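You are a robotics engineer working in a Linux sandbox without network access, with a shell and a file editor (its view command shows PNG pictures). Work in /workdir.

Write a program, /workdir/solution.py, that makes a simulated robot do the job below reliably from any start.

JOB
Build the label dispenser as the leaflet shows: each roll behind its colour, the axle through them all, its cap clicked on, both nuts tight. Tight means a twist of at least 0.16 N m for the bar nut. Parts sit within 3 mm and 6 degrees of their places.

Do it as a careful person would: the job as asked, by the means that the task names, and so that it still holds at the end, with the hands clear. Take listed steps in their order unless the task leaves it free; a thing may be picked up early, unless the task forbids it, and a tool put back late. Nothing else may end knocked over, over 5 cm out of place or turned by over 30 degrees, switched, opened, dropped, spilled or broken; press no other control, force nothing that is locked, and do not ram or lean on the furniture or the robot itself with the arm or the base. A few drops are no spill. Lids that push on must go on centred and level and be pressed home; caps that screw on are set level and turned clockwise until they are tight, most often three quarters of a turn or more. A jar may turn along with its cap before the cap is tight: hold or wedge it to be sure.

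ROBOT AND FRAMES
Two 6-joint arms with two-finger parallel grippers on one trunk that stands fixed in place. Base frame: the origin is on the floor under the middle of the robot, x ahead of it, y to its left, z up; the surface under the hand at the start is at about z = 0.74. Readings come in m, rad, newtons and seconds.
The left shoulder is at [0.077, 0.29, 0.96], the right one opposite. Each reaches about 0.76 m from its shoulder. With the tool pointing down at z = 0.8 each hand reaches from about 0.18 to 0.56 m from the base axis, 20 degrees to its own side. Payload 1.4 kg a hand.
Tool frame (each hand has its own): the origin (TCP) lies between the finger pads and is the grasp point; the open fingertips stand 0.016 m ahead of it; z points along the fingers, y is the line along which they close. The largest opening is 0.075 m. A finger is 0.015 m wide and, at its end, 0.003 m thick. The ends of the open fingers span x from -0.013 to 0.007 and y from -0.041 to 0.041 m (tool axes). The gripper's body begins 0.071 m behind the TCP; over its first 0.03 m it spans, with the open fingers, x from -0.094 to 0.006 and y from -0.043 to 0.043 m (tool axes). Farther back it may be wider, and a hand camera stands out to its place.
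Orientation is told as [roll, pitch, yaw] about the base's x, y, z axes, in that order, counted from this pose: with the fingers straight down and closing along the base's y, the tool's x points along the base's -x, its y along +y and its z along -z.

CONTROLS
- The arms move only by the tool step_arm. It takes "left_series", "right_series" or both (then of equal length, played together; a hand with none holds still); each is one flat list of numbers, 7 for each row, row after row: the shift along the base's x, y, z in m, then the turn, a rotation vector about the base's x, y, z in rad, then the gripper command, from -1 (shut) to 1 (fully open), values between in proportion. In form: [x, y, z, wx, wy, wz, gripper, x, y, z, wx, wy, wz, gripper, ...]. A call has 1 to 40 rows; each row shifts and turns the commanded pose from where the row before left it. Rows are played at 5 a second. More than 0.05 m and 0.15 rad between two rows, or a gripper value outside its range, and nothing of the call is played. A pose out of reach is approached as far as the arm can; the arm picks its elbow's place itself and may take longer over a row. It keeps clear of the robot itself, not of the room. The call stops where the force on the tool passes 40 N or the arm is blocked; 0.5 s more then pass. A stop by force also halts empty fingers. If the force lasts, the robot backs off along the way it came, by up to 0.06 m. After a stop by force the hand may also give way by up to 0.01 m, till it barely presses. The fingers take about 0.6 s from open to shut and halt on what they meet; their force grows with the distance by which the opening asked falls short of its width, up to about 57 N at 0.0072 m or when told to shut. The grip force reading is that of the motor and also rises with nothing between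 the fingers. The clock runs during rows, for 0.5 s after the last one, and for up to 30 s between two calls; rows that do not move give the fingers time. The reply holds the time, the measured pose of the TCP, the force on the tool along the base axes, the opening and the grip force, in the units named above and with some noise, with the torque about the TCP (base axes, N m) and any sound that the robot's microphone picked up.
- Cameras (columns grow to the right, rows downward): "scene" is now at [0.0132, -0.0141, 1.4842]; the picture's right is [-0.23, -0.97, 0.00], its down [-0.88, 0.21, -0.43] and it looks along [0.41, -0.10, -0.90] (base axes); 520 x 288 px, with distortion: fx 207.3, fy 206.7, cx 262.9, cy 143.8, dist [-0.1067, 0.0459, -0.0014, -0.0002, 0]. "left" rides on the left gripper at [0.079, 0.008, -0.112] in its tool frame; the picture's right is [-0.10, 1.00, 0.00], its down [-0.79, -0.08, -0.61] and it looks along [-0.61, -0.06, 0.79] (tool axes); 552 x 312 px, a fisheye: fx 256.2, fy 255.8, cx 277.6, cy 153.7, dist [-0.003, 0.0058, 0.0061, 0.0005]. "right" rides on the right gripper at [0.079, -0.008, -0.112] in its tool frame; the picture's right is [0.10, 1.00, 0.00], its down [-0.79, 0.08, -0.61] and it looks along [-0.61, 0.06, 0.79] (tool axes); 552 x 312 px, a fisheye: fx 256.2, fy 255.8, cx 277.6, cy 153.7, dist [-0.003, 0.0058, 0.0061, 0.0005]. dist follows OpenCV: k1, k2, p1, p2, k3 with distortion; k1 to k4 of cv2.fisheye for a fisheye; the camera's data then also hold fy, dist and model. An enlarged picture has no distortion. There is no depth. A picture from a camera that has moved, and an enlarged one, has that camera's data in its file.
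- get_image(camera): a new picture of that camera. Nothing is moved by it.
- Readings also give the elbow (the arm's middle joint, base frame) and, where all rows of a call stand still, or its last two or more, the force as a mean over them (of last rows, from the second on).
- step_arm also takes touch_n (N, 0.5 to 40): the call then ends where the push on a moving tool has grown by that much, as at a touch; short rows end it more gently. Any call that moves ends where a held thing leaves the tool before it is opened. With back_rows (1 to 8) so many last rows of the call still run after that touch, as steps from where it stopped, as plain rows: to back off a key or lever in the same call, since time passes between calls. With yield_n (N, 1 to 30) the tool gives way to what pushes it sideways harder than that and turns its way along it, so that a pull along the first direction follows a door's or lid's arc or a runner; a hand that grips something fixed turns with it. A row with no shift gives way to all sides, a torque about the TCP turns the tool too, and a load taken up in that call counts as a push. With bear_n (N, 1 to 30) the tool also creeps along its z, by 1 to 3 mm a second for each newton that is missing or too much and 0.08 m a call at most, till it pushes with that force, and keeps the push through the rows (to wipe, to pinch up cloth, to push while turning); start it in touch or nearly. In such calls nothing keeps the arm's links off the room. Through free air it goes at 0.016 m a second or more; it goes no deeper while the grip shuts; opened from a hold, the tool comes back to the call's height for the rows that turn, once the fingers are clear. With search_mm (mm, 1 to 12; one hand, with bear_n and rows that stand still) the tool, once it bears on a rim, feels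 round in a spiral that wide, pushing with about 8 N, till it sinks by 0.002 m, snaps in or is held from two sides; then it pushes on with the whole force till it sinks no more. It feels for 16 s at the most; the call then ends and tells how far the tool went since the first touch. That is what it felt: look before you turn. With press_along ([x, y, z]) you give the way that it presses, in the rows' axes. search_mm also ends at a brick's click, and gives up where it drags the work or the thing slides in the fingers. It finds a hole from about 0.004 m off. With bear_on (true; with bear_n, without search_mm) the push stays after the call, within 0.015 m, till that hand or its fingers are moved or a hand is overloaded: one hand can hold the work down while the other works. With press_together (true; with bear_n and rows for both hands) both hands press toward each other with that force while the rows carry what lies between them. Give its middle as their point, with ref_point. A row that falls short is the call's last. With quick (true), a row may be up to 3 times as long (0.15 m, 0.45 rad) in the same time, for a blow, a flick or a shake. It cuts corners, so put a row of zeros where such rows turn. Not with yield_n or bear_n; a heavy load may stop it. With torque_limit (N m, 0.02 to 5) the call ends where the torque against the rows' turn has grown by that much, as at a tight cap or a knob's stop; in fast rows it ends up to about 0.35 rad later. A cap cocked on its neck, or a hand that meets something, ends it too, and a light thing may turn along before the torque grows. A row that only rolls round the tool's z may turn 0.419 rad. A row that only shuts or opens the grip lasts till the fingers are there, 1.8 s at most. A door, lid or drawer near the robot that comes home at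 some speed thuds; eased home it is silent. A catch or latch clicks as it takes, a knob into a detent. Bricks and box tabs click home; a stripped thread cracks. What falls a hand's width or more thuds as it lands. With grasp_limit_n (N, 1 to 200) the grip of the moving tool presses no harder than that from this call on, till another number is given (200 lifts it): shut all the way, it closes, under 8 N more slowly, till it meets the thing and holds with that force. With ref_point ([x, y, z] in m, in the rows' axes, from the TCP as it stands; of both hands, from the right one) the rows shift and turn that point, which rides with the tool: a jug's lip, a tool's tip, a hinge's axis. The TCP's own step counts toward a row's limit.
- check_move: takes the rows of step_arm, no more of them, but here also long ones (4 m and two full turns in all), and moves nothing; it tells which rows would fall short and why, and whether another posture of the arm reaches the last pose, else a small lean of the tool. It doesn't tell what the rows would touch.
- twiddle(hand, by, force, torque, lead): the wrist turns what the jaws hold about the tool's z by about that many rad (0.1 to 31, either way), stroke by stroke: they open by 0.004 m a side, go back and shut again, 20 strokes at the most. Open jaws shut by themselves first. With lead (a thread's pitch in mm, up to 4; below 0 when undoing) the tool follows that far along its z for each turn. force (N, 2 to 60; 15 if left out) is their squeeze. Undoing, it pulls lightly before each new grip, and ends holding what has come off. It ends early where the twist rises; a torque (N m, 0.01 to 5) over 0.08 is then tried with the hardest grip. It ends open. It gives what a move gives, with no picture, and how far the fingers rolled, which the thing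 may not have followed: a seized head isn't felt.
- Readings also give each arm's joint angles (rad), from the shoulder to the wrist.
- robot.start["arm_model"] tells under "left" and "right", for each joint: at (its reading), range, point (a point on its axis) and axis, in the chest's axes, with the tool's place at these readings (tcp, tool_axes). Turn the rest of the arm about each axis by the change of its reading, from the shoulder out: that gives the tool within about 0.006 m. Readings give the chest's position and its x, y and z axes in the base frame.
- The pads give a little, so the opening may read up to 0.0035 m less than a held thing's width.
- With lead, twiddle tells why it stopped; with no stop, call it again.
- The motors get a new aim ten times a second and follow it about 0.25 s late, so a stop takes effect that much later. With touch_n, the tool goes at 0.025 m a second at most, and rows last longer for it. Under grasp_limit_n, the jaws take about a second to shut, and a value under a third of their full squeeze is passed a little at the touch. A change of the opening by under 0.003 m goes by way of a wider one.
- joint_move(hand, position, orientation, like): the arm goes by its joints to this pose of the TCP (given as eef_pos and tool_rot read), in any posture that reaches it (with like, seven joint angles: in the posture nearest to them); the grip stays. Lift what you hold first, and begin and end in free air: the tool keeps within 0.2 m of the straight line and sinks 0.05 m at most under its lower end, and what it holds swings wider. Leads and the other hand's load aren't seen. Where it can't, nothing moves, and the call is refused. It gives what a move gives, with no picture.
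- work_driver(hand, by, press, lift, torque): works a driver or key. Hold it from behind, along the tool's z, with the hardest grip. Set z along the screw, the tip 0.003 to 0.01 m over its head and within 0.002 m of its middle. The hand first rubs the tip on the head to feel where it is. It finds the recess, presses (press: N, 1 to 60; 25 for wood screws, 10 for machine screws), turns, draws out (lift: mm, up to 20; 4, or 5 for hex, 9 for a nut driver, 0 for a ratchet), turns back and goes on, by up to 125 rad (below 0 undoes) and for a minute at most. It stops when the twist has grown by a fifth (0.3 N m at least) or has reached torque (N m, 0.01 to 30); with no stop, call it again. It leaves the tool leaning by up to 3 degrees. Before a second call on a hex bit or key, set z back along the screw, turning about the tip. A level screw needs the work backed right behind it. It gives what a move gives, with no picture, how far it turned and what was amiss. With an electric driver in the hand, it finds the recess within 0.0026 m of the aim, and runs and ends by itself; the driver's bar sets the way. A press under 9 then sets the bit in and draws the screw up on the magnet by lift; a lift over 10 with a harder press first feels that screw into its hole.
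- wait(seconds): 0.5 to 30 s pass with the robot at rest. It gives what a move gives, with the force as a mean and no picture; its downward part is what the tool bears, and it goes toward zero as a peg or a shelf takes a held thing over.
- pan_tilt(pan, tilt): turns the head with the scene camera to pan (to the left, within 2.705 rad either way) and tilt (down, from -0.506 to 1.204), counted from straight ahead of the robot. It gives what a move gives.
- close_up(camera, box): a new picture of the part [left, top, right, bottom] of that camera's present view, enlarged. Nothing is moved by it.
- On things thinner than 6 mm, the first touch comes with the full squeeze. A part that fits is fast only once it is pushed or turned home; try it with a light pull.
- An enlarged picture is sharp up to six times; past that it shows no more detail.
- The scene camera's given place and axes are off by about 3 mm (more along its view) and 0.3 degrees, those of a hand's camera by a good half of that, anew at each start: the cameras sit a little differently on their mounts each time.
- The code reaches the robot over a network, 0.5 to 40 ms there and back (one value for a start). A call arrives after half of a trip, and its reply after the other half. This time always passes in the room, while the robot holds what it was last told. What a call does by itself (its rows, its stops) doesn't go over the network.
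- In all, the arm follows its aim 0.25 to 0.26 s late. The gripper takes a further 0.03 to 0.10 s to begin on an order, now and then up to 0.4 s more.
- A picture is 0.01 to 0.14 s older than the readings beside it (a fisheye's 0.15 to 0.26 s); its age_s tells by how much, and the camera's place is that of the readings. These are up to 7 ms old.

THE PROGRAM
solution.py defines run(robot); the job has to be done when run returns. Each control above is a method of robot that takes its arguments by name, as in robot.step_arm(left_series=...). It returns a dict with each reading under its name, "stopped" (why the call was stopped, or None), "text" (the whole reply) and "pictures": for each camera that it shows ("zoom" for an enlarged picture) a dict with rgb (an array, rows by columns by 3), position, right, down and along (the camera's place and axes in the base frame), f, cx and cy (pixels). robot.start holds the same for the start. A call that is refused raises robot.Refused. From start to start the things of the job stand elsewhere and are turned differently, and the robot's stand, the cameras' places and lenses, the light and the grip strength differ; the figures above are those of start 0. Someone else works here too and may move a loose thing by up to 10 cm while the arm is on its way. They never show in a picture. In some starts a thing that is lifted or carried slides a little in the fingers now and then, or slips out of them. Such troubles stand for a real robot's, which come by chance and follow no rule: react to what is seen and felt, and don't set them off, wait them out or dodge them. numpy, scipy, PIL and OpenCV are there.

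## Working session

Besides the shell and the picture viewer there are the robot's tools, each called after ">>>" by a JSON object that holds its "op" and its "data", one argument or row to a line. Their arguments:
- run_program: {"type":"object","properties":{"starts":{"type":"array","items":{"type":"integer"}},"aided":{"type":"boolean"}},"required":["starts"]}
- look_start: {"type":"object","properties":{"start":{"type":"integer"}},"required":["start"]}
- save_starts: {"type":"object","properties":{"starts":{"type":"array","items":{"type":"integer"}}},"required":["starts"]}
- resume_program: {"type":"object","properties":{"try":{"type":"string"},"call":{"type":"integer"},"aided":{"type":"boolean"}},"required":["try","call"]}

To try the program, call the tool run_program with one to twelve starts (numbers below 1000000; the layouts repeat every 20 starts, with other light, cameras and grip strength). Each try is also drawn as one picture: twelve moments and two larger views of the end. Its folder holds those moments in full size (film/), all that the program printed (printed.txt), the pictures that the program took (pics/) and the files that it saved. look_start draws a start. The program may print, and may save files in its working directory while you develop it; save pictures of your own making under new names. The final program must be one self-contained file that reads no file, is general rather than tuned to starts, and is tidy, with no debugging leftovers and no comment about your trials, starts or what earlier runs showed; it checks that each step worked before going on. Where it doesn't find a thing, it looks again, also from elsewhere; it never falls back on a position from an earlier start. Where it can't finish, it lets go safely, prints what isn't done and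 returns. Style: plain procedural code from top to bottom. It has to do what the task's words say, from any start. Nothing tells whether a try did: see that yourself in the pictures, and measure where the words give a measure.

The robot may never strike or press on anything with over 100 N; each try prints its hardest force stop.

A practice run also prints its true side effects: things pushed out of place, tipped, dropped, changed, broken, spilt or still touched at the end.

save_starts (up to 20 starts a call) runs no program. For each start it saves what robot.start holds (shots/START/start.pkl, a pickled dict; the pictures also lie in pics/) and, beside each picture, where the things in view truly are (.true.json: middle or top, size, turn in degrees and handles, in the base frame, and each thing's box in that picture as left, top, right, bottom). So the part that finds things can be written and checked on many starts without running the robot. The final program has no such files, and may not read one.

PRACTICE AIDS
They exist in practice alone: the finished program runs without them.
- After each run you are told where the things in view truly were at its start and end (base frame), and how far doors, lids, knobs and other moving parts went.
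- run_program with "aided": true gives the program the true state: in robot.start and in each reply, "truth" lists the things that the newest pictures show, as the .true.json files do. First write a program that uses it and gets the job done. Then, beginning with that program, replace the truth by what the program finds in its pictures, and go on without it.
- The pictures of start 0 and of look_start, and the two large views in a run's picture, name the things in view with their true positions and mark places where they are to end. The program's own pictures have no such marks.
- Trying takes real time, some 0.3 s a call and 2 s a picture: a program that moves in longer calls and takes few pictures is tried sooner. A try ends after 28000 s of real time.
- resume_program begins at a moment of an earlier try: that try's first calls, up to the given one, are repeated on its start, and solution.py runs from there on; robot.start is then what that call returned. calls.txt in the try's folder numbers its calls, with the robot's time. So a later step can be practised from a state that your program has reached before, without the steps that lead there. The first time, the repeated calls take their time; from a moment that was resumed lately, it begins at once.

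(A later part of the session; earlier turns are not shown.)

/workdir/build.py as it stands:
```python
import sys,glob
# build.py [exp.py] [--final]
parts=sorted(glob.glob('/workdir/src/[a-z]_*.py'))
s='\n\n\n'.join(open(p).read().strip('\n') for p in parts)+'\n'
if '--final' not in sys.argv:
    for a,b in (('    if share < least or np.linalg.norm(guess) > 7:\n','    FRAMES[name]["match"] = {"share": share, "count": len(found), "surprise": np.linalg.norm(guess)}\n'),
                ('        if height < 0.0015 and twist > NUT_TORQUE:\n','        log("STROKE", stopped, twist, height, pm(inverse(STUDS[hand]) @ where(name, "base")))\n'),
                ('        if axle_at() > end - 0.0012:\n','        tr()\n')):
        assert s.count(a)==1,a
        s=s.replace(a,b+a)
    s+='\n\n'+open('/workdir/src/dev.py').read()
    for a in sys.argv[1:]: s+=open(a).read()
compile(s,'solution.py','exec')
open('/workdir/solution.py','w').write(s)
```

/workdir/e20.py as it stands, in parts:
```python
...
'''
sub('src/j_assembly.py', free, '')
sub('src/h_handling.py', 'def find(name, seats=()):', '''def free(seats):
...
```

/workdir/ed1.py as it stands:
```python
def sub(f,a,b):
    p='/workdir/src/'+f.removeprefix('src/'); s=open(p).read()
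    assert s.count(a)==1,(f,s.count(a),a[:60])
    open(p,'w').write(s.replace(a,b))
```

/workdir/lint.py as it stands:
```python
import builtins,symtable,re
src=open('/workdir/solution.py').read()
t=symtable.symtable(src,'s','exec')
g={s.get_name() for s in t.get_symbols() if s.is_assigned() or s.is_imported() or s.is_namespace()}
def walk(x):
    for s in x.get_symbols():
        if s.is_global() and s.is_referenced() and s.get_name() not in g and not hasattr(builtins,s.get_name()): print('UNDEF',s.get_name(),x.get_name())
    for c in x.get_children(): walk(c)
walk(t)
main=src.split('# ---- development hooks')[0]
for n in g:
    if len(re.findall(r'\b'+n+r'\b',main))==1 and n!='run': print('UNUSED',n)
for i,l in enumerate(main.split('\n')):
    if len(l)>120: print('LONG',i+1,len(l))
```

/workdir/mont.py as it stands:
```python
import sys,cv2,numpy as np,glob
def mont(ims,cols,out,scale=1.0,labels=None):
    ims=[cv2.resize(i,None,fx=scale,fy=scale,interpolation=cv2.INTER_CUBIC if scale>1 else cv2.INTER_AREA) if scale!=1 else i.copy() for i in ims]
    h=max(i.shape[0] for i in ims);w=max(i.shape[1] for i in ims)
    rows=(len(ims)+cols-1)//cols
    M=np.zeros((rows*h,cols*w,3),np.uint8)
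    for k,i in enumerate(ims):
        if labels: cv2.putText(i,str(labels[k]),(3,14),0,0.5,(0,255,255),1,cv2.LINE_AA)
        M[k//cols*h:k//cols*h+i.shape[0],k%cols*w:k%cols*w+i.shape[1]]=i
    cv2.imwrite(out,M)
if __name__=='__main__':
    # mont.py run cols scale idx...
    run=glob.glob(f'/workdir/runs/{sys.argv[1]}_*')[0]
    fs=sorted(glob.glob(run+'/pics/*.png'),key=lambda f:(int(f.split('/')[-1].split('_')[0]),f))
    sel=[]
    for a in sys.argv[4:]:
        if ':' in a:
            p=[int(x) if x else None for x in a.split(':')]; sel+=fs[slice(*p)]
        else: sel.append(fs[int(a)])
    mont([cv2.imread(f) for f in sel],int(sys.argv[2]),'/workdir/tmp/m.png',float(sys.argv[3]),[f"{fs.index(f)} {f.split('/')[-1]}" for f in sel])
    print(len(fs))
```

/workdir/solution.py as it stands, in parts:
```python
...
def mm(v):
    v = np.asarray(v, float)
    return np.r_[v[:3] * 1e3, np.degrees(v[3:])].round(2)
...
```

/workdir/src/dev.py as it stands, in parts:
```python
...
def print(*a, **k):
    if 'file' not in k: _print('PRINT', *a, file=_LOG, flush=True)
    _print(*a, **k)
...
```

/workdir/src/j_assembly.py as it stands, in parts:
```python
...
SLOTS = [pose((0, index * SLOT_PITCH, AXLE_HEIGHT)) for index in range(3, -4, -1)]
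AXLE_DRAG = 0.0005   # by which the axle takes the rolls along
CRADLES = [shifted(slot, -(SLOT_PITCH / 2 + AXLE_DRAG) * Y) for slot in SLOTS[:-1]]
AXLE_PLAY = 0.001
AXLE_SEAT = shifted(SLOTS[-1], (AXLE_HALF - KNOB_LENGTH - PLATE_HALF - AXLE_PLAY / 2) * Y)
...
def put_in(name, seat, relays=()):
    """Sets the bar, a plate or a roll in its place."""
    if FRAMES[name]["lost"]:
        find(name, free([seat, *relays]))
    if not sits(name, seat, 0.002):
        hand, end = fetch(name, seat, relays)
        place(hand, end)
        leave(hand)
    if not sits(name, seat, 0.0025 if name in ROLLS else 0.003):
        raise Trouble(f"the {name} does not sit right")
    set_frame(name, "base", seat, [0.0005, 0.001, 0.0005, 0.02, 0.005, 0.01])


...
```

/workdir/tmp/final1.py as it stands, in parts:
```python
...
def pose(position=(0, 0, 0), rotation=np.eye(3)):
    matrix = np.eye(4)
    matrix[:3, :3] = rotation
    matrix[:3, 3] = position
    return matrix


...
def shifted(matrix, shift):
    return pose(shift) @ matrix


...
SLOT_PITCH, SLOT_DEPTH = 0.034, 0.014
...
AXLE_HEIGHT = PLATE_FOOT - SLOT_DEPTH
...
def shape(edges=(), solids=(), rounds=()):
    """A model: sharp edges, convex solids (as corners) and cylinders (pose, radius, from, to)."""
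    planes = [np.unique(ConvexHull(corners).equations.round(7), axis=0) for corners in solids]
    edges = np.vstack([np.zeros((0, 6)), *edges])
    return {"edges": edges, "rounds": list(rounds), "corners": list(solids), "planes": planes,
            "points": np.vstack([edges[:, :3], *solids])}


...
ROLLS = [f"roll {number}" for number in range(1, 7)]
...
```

```bash
cd /workdir; cat runs/032_start128/printed.txt; cat > t49.py <<'E'
import glob,json,cv2,sys,numpy as np
from mont import mont
d=f'runs/{sys.argv[1]}/pics'
fs=sorted(glob.glob(d+'/*.png'),key=lambda f:int(f.split('/')[-1].split('_')[0]))
a,b,st=map(int,sys.argv[2:5]); print(len(fs))
sel=fs[a:b:st]; w=int(sys.argv[5]) if len(sys.argv)>5 else 200
ims=[]
for f in sel:
    i=cv2.imread(f); s=w/max(i.shape[:2]); ims.append(cv2.resize(i,None,fx=s,fy=s,interpolation=cv2.INTER_AREA))
mont(ims,2000//w,'tmp/m.png',1,[fs.index(f) for f in sel])
E
python t49.py 032_start128 -260 -60 4
```

```text
Trying again: the nut 1 slipped out of the right hand.
Trying again: the roll 5 does not sit right.
Trying again: the roll 5 does not sit right.
Trying again: the roll 5 does not sit right.
Trying again: the axle is not seen between the fingers.
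Trying again: the cap is not where it was.
The dispenser is built.
560
```

View /workdir/tmp/m.png

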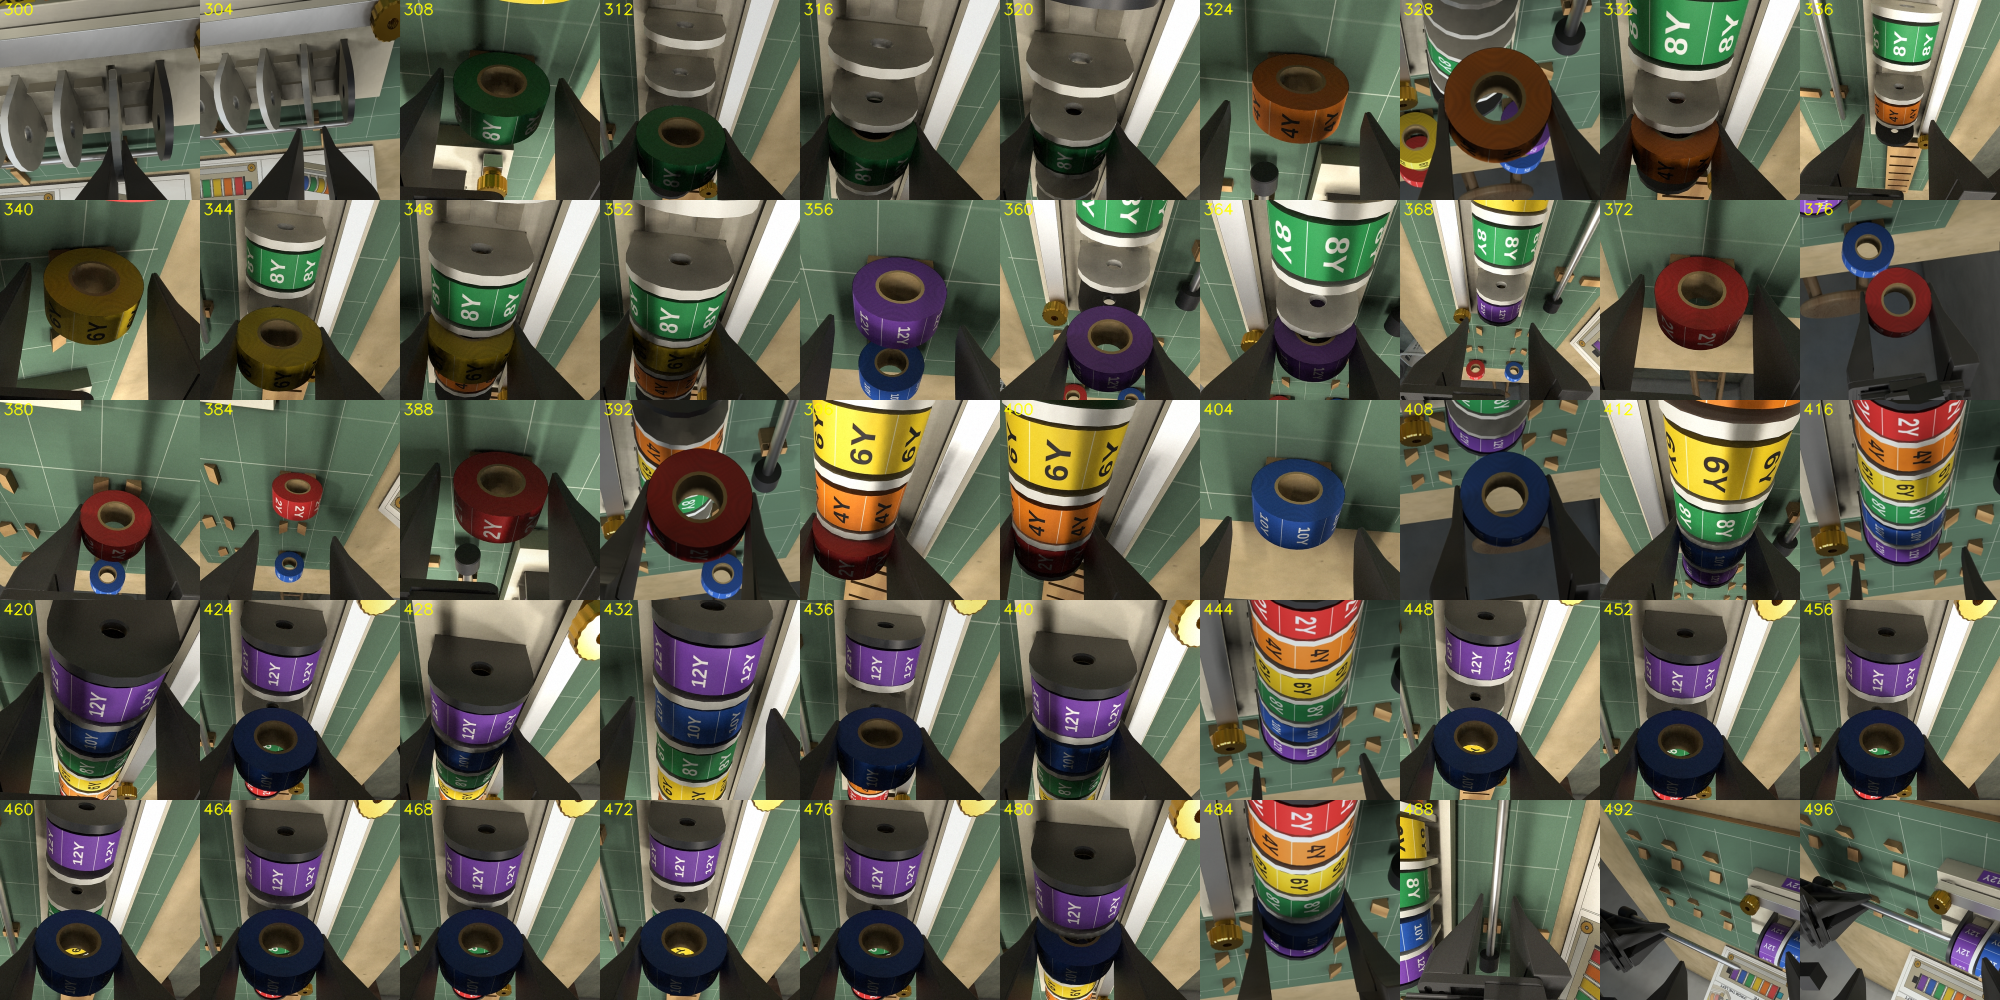

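```bash
cd /workdir; python - <<'E'
import glob,cv2
from mont import mont
fs=sorted(glob.glob('runs/032_start128/pics/*.png'),key=lambda f:int(f.split('/')[-1].split('_')[0]))
idx=[413,414,415,416,417,418,428,429,430,431,441,442,443,444,481,482]
ims=[]
for k in idx:
    i=cv2.imread(fs[k]); s=480/max(i.shape[:2]); ims.append(cv2.resize(i,None,fx=s,fy=s,interpolation=cv2.INTER_AREA))
mont(ims,4,'tmp/m.png',1,[f"{k} {fs[k].split('/')[-1][:4]}" for k in idx])
E
```

```text
(no output)
```

View /workdir/tmp/m.png

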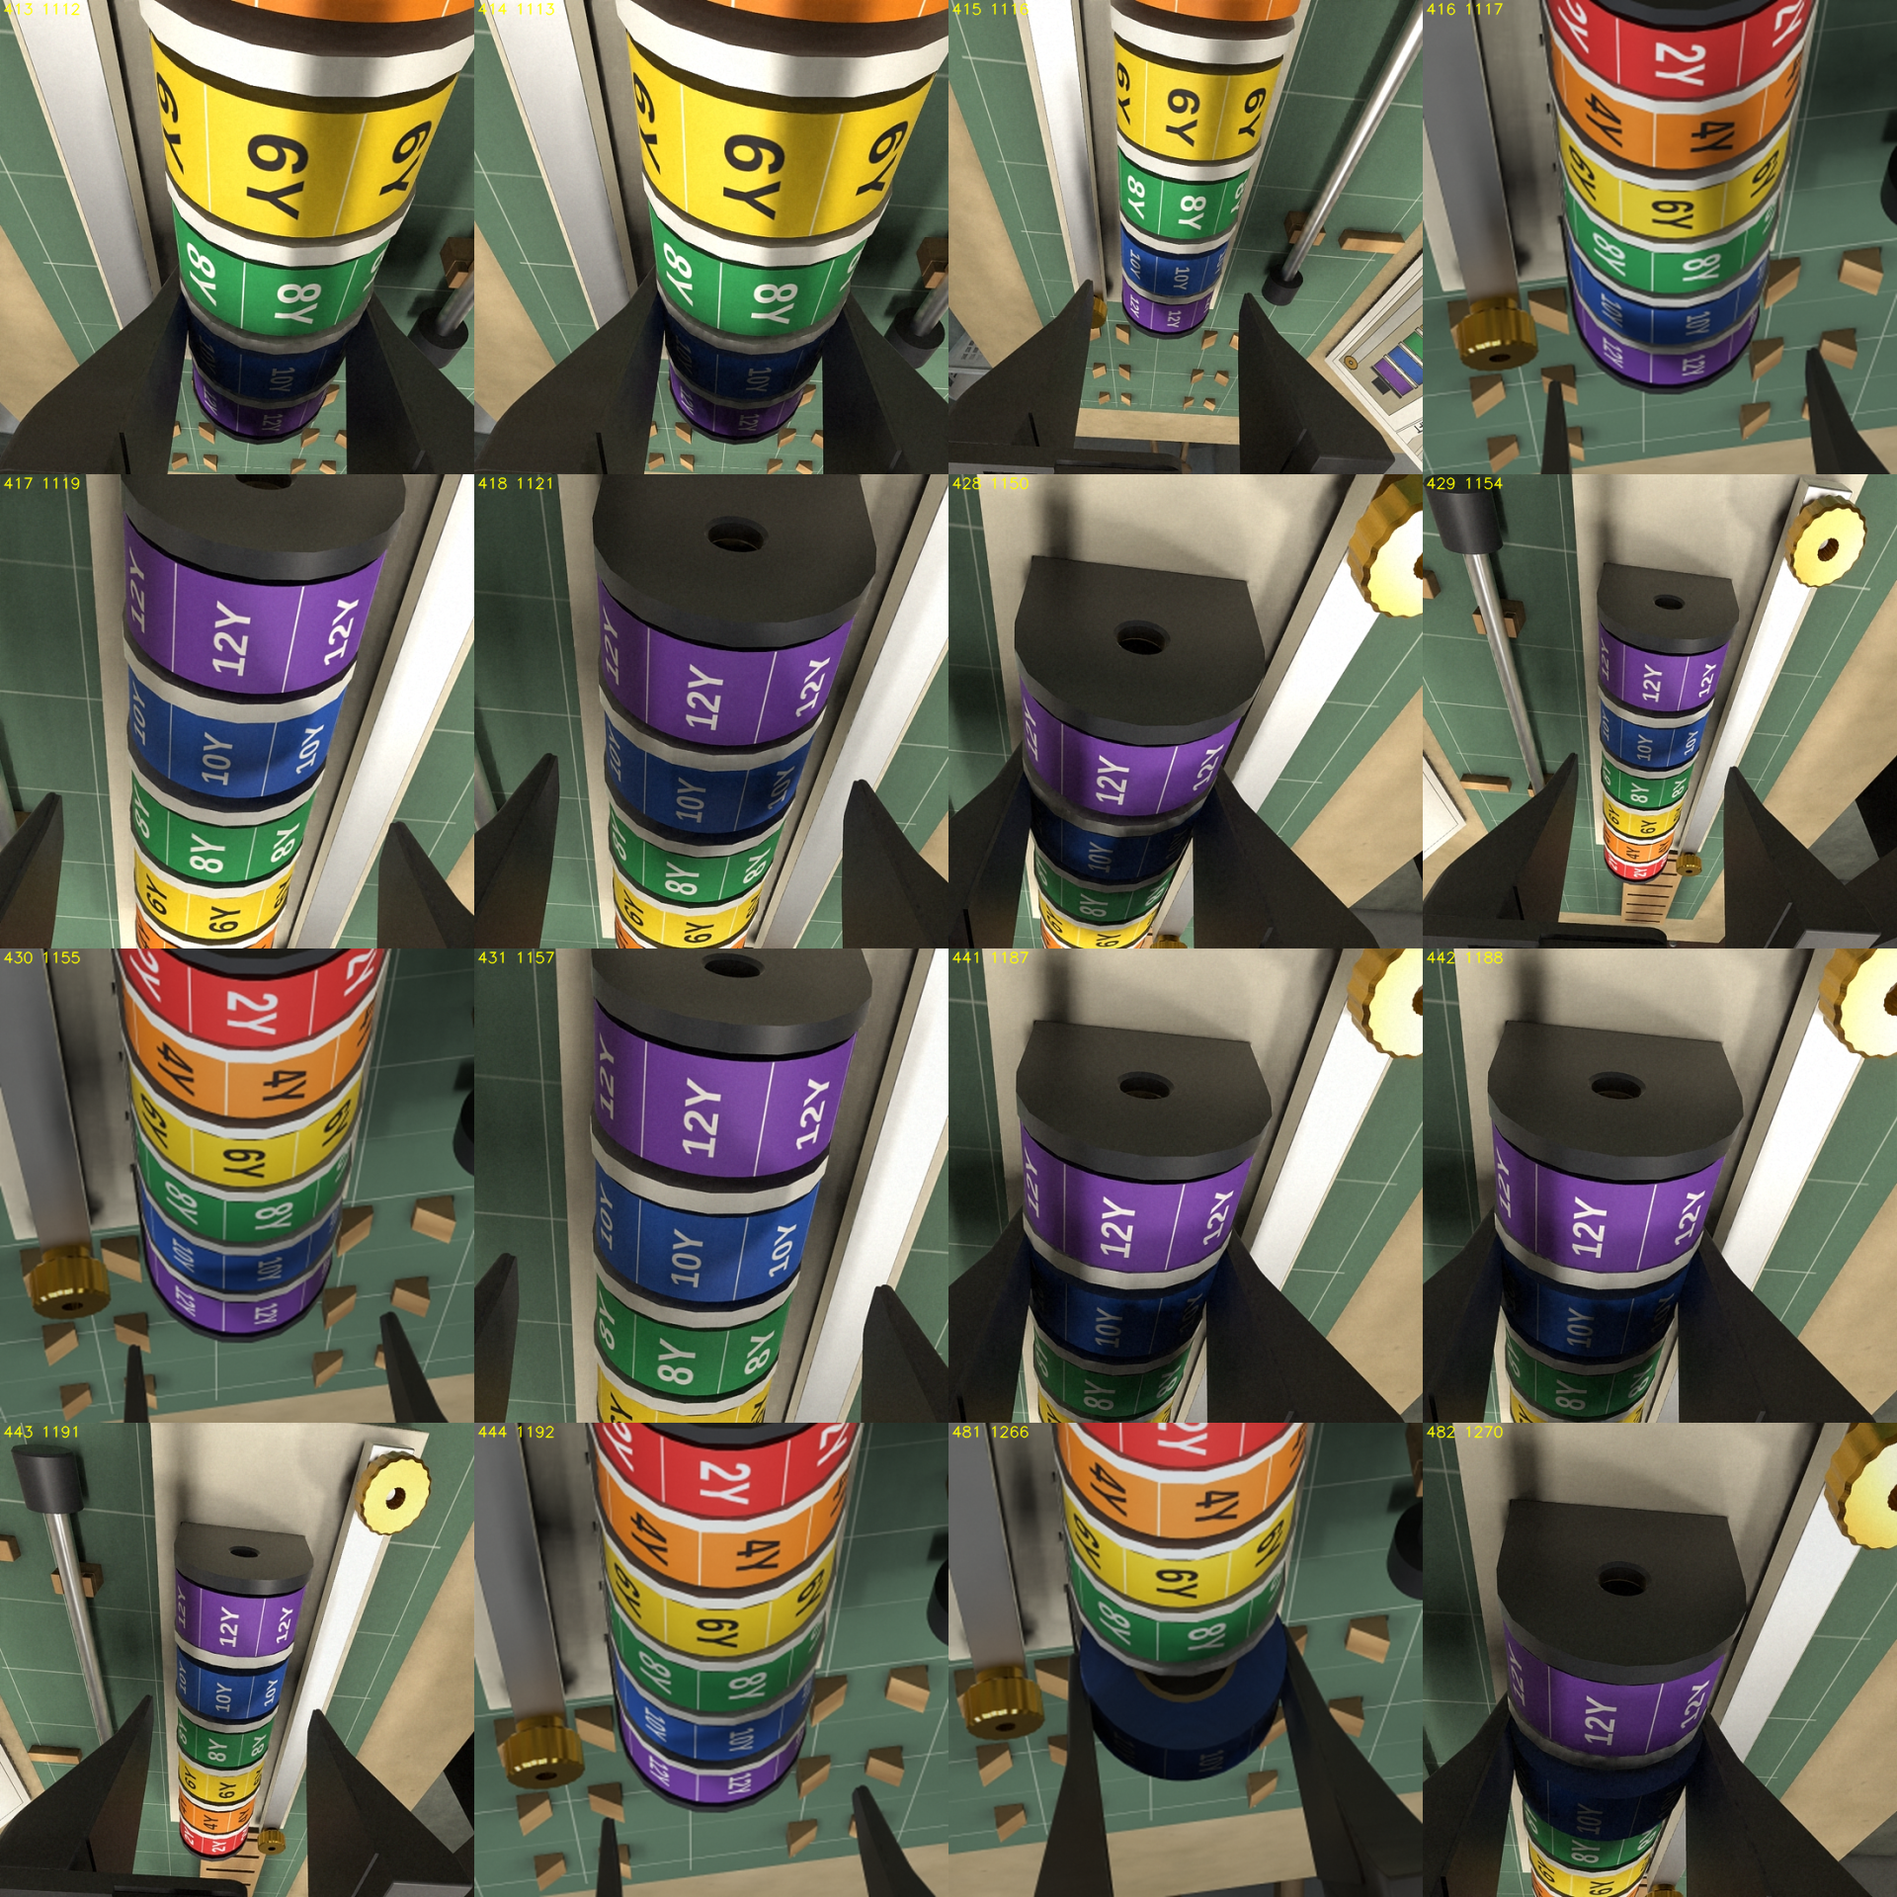

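```bash
cd /workdir; python - <<'E'
from ed1 import sub
sub('j_assembly.py','''AXLE_DRAG = 0.0005   # by which the axle takes the rolls along
CRADLES = [shifted(slot, -(SLOT_PITCH / 2 + AXLE_DRAG) * Y) for slot in SLOTS[:-1]]
''','''ROLL_PITCH = SLOT_PITCH + 0.00025   # the end plates nudge the rolls inward when the cap is pressed on
CRADLES = [pose((0, (2.5 - index) * ROLL_PITCH, AXLE_HEIGHT)) for index in range(len(ROLLS))]
''')
sub('j_assembly.py','0.0025 if name in ROLLS else 0.003','0.0023 if name in ROLLS else 0.003')
E
grep -n AXLE_DRAG src/*.py; for s in 131 351; do m=$(grep -n "PRINT Trying again: the axle" runs/038_start$s/log.txt | cut -d: -f1); echo == $s; sed -n "$((m-14)),$((m+16))p" runs/038_start$s/log.txt | cut -c1-150; done
```

```text
== 131
   TRUE plates +0/93/0 +0/93/0 +0/93/0 +0/93/0 +1/93/2 +1/93/3 +0/93/0  rolls -1/1/90 -1/1/90 -1/1/90 +0/1/90 +1/1/90 +0/1/90 [('axle', [0.332, -0.276
      est axle [   0.25 -126.25   30.53    0.29  -15.52   -0.22]
#1004 t=1267.3 step_arm right n=2 d=[-0.16  0.03 -0.37 -0.32  0.    0.18]  p [0.3324, -0.3004, 0.8052] F [1.4, -0.8, -3.5] M [0.08, 0.03, 0.06] gap 0.
>> feel_along right . 0.0302517301456654 0.007 0.007
#1005 t=1268.6 step_arm right n=4 d=[-0.09  7.   -0.12  0.    0.    0.  ]  p [0.3323, -0.2926, 0.8052] F [2.5, -1.8, -2.9] M [0.07, 0.05, 0.01] gap 0.
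#1006 t=1269.9 step_arm right n=4 d=[-0.09  7.   -0.12  0.    0.    0.  ]  p [0.3319, -0.2861, 0.8053] F [2.2, -1.6, -2.7] M [0.04, 0.06, 0.0] gap 0.0
#1007 t=1271.2 step_arm right n=4 d=[-0.09  7.   -0.12  0.    0.    0.  ]  p [0.332, -0.279, 0.8054] F [2.3, -1.3, -2.8] M [0.06, 0.04, 0.05] gap 0.00
#1008 t=1272.5 step_arm right n=4 d=[-0.09  7.   -0.12  0.    0.    0.  ]  p [0.332, -0.2729, 0.8057] F [2.4, -2.7, -2.9] M [0.03, 0.07, 0.03] gap 0.0
#1009 t=1273.6 step_arm right n=3 d=[-0.06  4.76 -0.08  0.    0.    0.  ]  p [0.3327, -0.2681, 0.8052] F [2.3, -0.7, -3.0] M [0.01, -0.01, 0.07] gap 0
   feel_along -> False
   fit673 base ['r'] ok 0.939 33 0.51 moved [ 0.1  0.3  0.4  0.  -0.1  0. ]
   fit674 axle ['r', 's'] FAIL  moved [ 0.  0.  0. -0.  0.  0.]
   fit675 axle ['r', 's'] FAIL  moved [ 0.  0.  0. -0.  0.  0.]
   fit676 axle ['r', 's'] FAIL  moved [ 0.  0.  0. -0.  0.  0.]
PRINT Trying again: the axle is not seen between the fingers.
>> withdraw
#1012 t=1275.0 step_arm right n=2 d=[0. 0. 0. 0. 0. 0.]  p [0.3334, -0.2682, 0.8055] F [-3.7, -1.0, 0.5] M [-0.05, 0.03, 0.02] gap 0.0211 
#1013 t=1276.6 step_arm right n=5 d=[ 0.    0.   58.13  0.    0.    0.  ]  p [0.3331, -0.2679, 0.8624] F [0.5, 0.1, -2.5] M [-0.04, -0.04, -0.02] gap 
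>> push_axle_home
>> plan_route axle [  0.   -93.33  30.     0.     0.     0.  ] . . . 0.08932862243573912
   plan right 0.32 False from [ 323.12 -358.34  806.28   -0.      0.    -90.4 ] to [ 323.12 -358.34  806.28   -0.      0.    -90.4 ] 0.4
>> take axle .
#1014 t=1278.2 step_arm right n=4 d=[ -0.53 -84.09  -1.86 -13.93  16.34  -1.01]  p [0.3323, -0.3507, 0.8632] F [-2.3, 1.7, -0.5] M [0.03, -0.02, -0.02
   fit677 axle ['r'] ok 0.898 108 2.01 moved [ 0.5 -2.6 -1.4  0.8  0.   0.1]
#1016 t=1279.6 step_arm right n=3 d=[  1.22  -3.14 -24.96   0.12   0.28   0.39]  p [0.3346, -0.3542, 0.839] F [0.7, 1.6, 1.6] M [-0.02, 0.04, -0.02] g
>> steer right . . 0.003
   fit678 axle ['r'] ok 0.916 107 0.844 moved [-0.  -0.9 -0.3  0.1  0.  -0. ]
   steer -> 1.15
#1018 t=1281.3 step_arm right n=5 d=[ -1.06  -0.46 -31.48   0.26  -0.24  -0.23]  p [0.3344, -0.3552, 0.8079] F [0.2, 1.7, 1.4] M [0.04, 0.03, -0.03] g
>> steer right . . 0.0015 2
   fit679 axle ['r'] ok 0.944 108 0.31 moved [ 0.  -0.2  0.2  0.  -0.  -0.1]
== 351
   TRUE plates +0/93/0 -1/93/3 +0/93/0 +0/93/0 +1/93/2 +1/93/2 +0/93/0  rolls -2/1/90 -1/1/90 +0/1/90 +0/1/90 +0/1/90 +0/1/90 [('axle', [0.333, -0.274
      est axle [   0.43 -124.68   30.33    0.44  -15.14   -0.02]
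#997 t=1283.4 step_arm right n=2 d=[-0.45  0.04 -0.11 -0.43  0.   -0.04]  p [0.332, -0.2992, 0.8059] F [0.5, -0.5, -1.5] M [0.04, 0.0, 0.05] gap 0.009
>> feel_along right . 0.02868265540871698 0.007 0.007
#998 t=1284.7 step_arm right n=4 d=[-0.09  7.   -0.12  0.    0.    0.  ]  p [0.3313, -0.2939, 0.8061] F [1.9, -1.6, -2.2] M [0.08, 0.04, 0.05] gap 0.0
#999 t=1286.1 step_arm right n=4 d=[-0.09  7.   -0.12  0.    0.    0.  ]  p [0.3315, -0.2874, 0.8061] F [1.6, -1.7, -2.2] M [0.01, 0.03, 0.04] gap 0.0
#1000 t=1287.4 step_arm right n=4 d=[-0.09  7.   -0.12  0.    0.    0.  ]  p [0.3314, -0.2798, 0.8058] F [1.8, -0.7, -2.3] M [0.07, 0.02, 0.03] gap 0.
#1001 t=1288.8 step_arm right n=4 d=[-0.09  7.   -0.12  0.    0.    0.  ]  p [0.3319, -0.2718, 0.8058] F [0.3, -1.0, -2.5] M [0.07, 0.04, 0.04] gap 0.
#1002 t=1289.9 step_arm right n=3 d=[-0.04  3.29 -0.05  0.    0.    0.  ]  p [0.332, -0.2687, 0.8054] F [2.6, -1.8, -2.5] M [0.07, 0.06, 0.05] gap 0.0
   feel_along -> False
   fit691 base ['r'] ok 0.909 33 0.655 moved [ 0.2 -0.   0.4 -0.  -0.1  0. ]
   fit692 axle ['r', 's'] FAIL  moved [ 0. -0. -0. -0.  0.  0.]
   fit693 axle ['r', 's'] FAIL  moved [ 0. -0. -0. -0.  0.  0.]
   fit694 axle ['r', 's'] FAIL  moved [ 0. -0. -0. -0.  0.  0.]
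PRINT Trying again: the axle is not seen between the fingers.
>> withdraw
#1005 t=1291.4 step_arm right n=2 d=[0. 0. 0. 0. 0. 0.]  p [0.3326, -0.2692, 0.8058] F [0.3, 1.3, -0.1] M [-0.03, 0.09, 0.0] gap 0.0211 
#1006 t=1293.0 step_arm right n=5 d=[ 0.   0.  58.4  0.   0.   0. ]  p [0.3336, -0.2691, 0.8637] F [0.4, -0.4, -2.1] M [-0.07, -0.02, -0.02] gap 0.021
>> push_axle_home
>> plan_route axle [  0.   -92.86  30.     0.     0.     0.  ] . . . 0.08885626958880367
   plan right 0.32 False from [ 324.11 -358.89  809.97   -0.     -0.    -90.26] to [ 324.11 -358.89  809.97   -0.     -0.    -90.26] 0.4
>> take axle .
#1007 t=1294.7 step_arm right n=4 d=[ -0.6  -82.76  -2.55 -14.06  16.06  -1.2 ]  p [0.3346, -0.3522, 0.8638] F [-2.8, 1.7, 0.1] M [0.02, 0.02, 0.01] g
   fit695 axle ['r'] ok 0.894 104 2.01 moved [ 0.2 -2.5 -1.7  0.7  0.  -0.1]
#1009 t=1296.1 step_arm right n=3 d=[ -1.83  -0.29 -25.59   0.52   0.4    0.29]  p [0.3314, -0.3532, 0.8384] F [-0.3, 0.1, 3.0] M [0.02, 0.04, -0.05] 
>> steer right . . 0.003
   fit696 axle ['r'] ok 0.885 104 0.377 moved [-0.1 -0.2 -0.1  0.1  0.  -0.1]
   steer -> 1.18
#1011 t=1297.8 step_arm right n=5 d=[  1.17   0.17 -30.8    0.37  -0.02  -0.11]  p [0.333, -0.3531, 0.8077] F [0.3, -0.2, 2.2] M [0.0, 0.0, -0.01] gap
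>> steer right . . 0.0015 2
   fit697 axle ['r'] ok 0.943 106 0.716 moved [-0.2  0.9  0.1  0.1  0.   0.1]
```

```bash
cd /workdir; python build.py --final && python lint.py; cp solution.py tmp/final2.py; cp -r src src_bak11; wc solution.py
```

```text
 2030 11795 96089 solution.py
```

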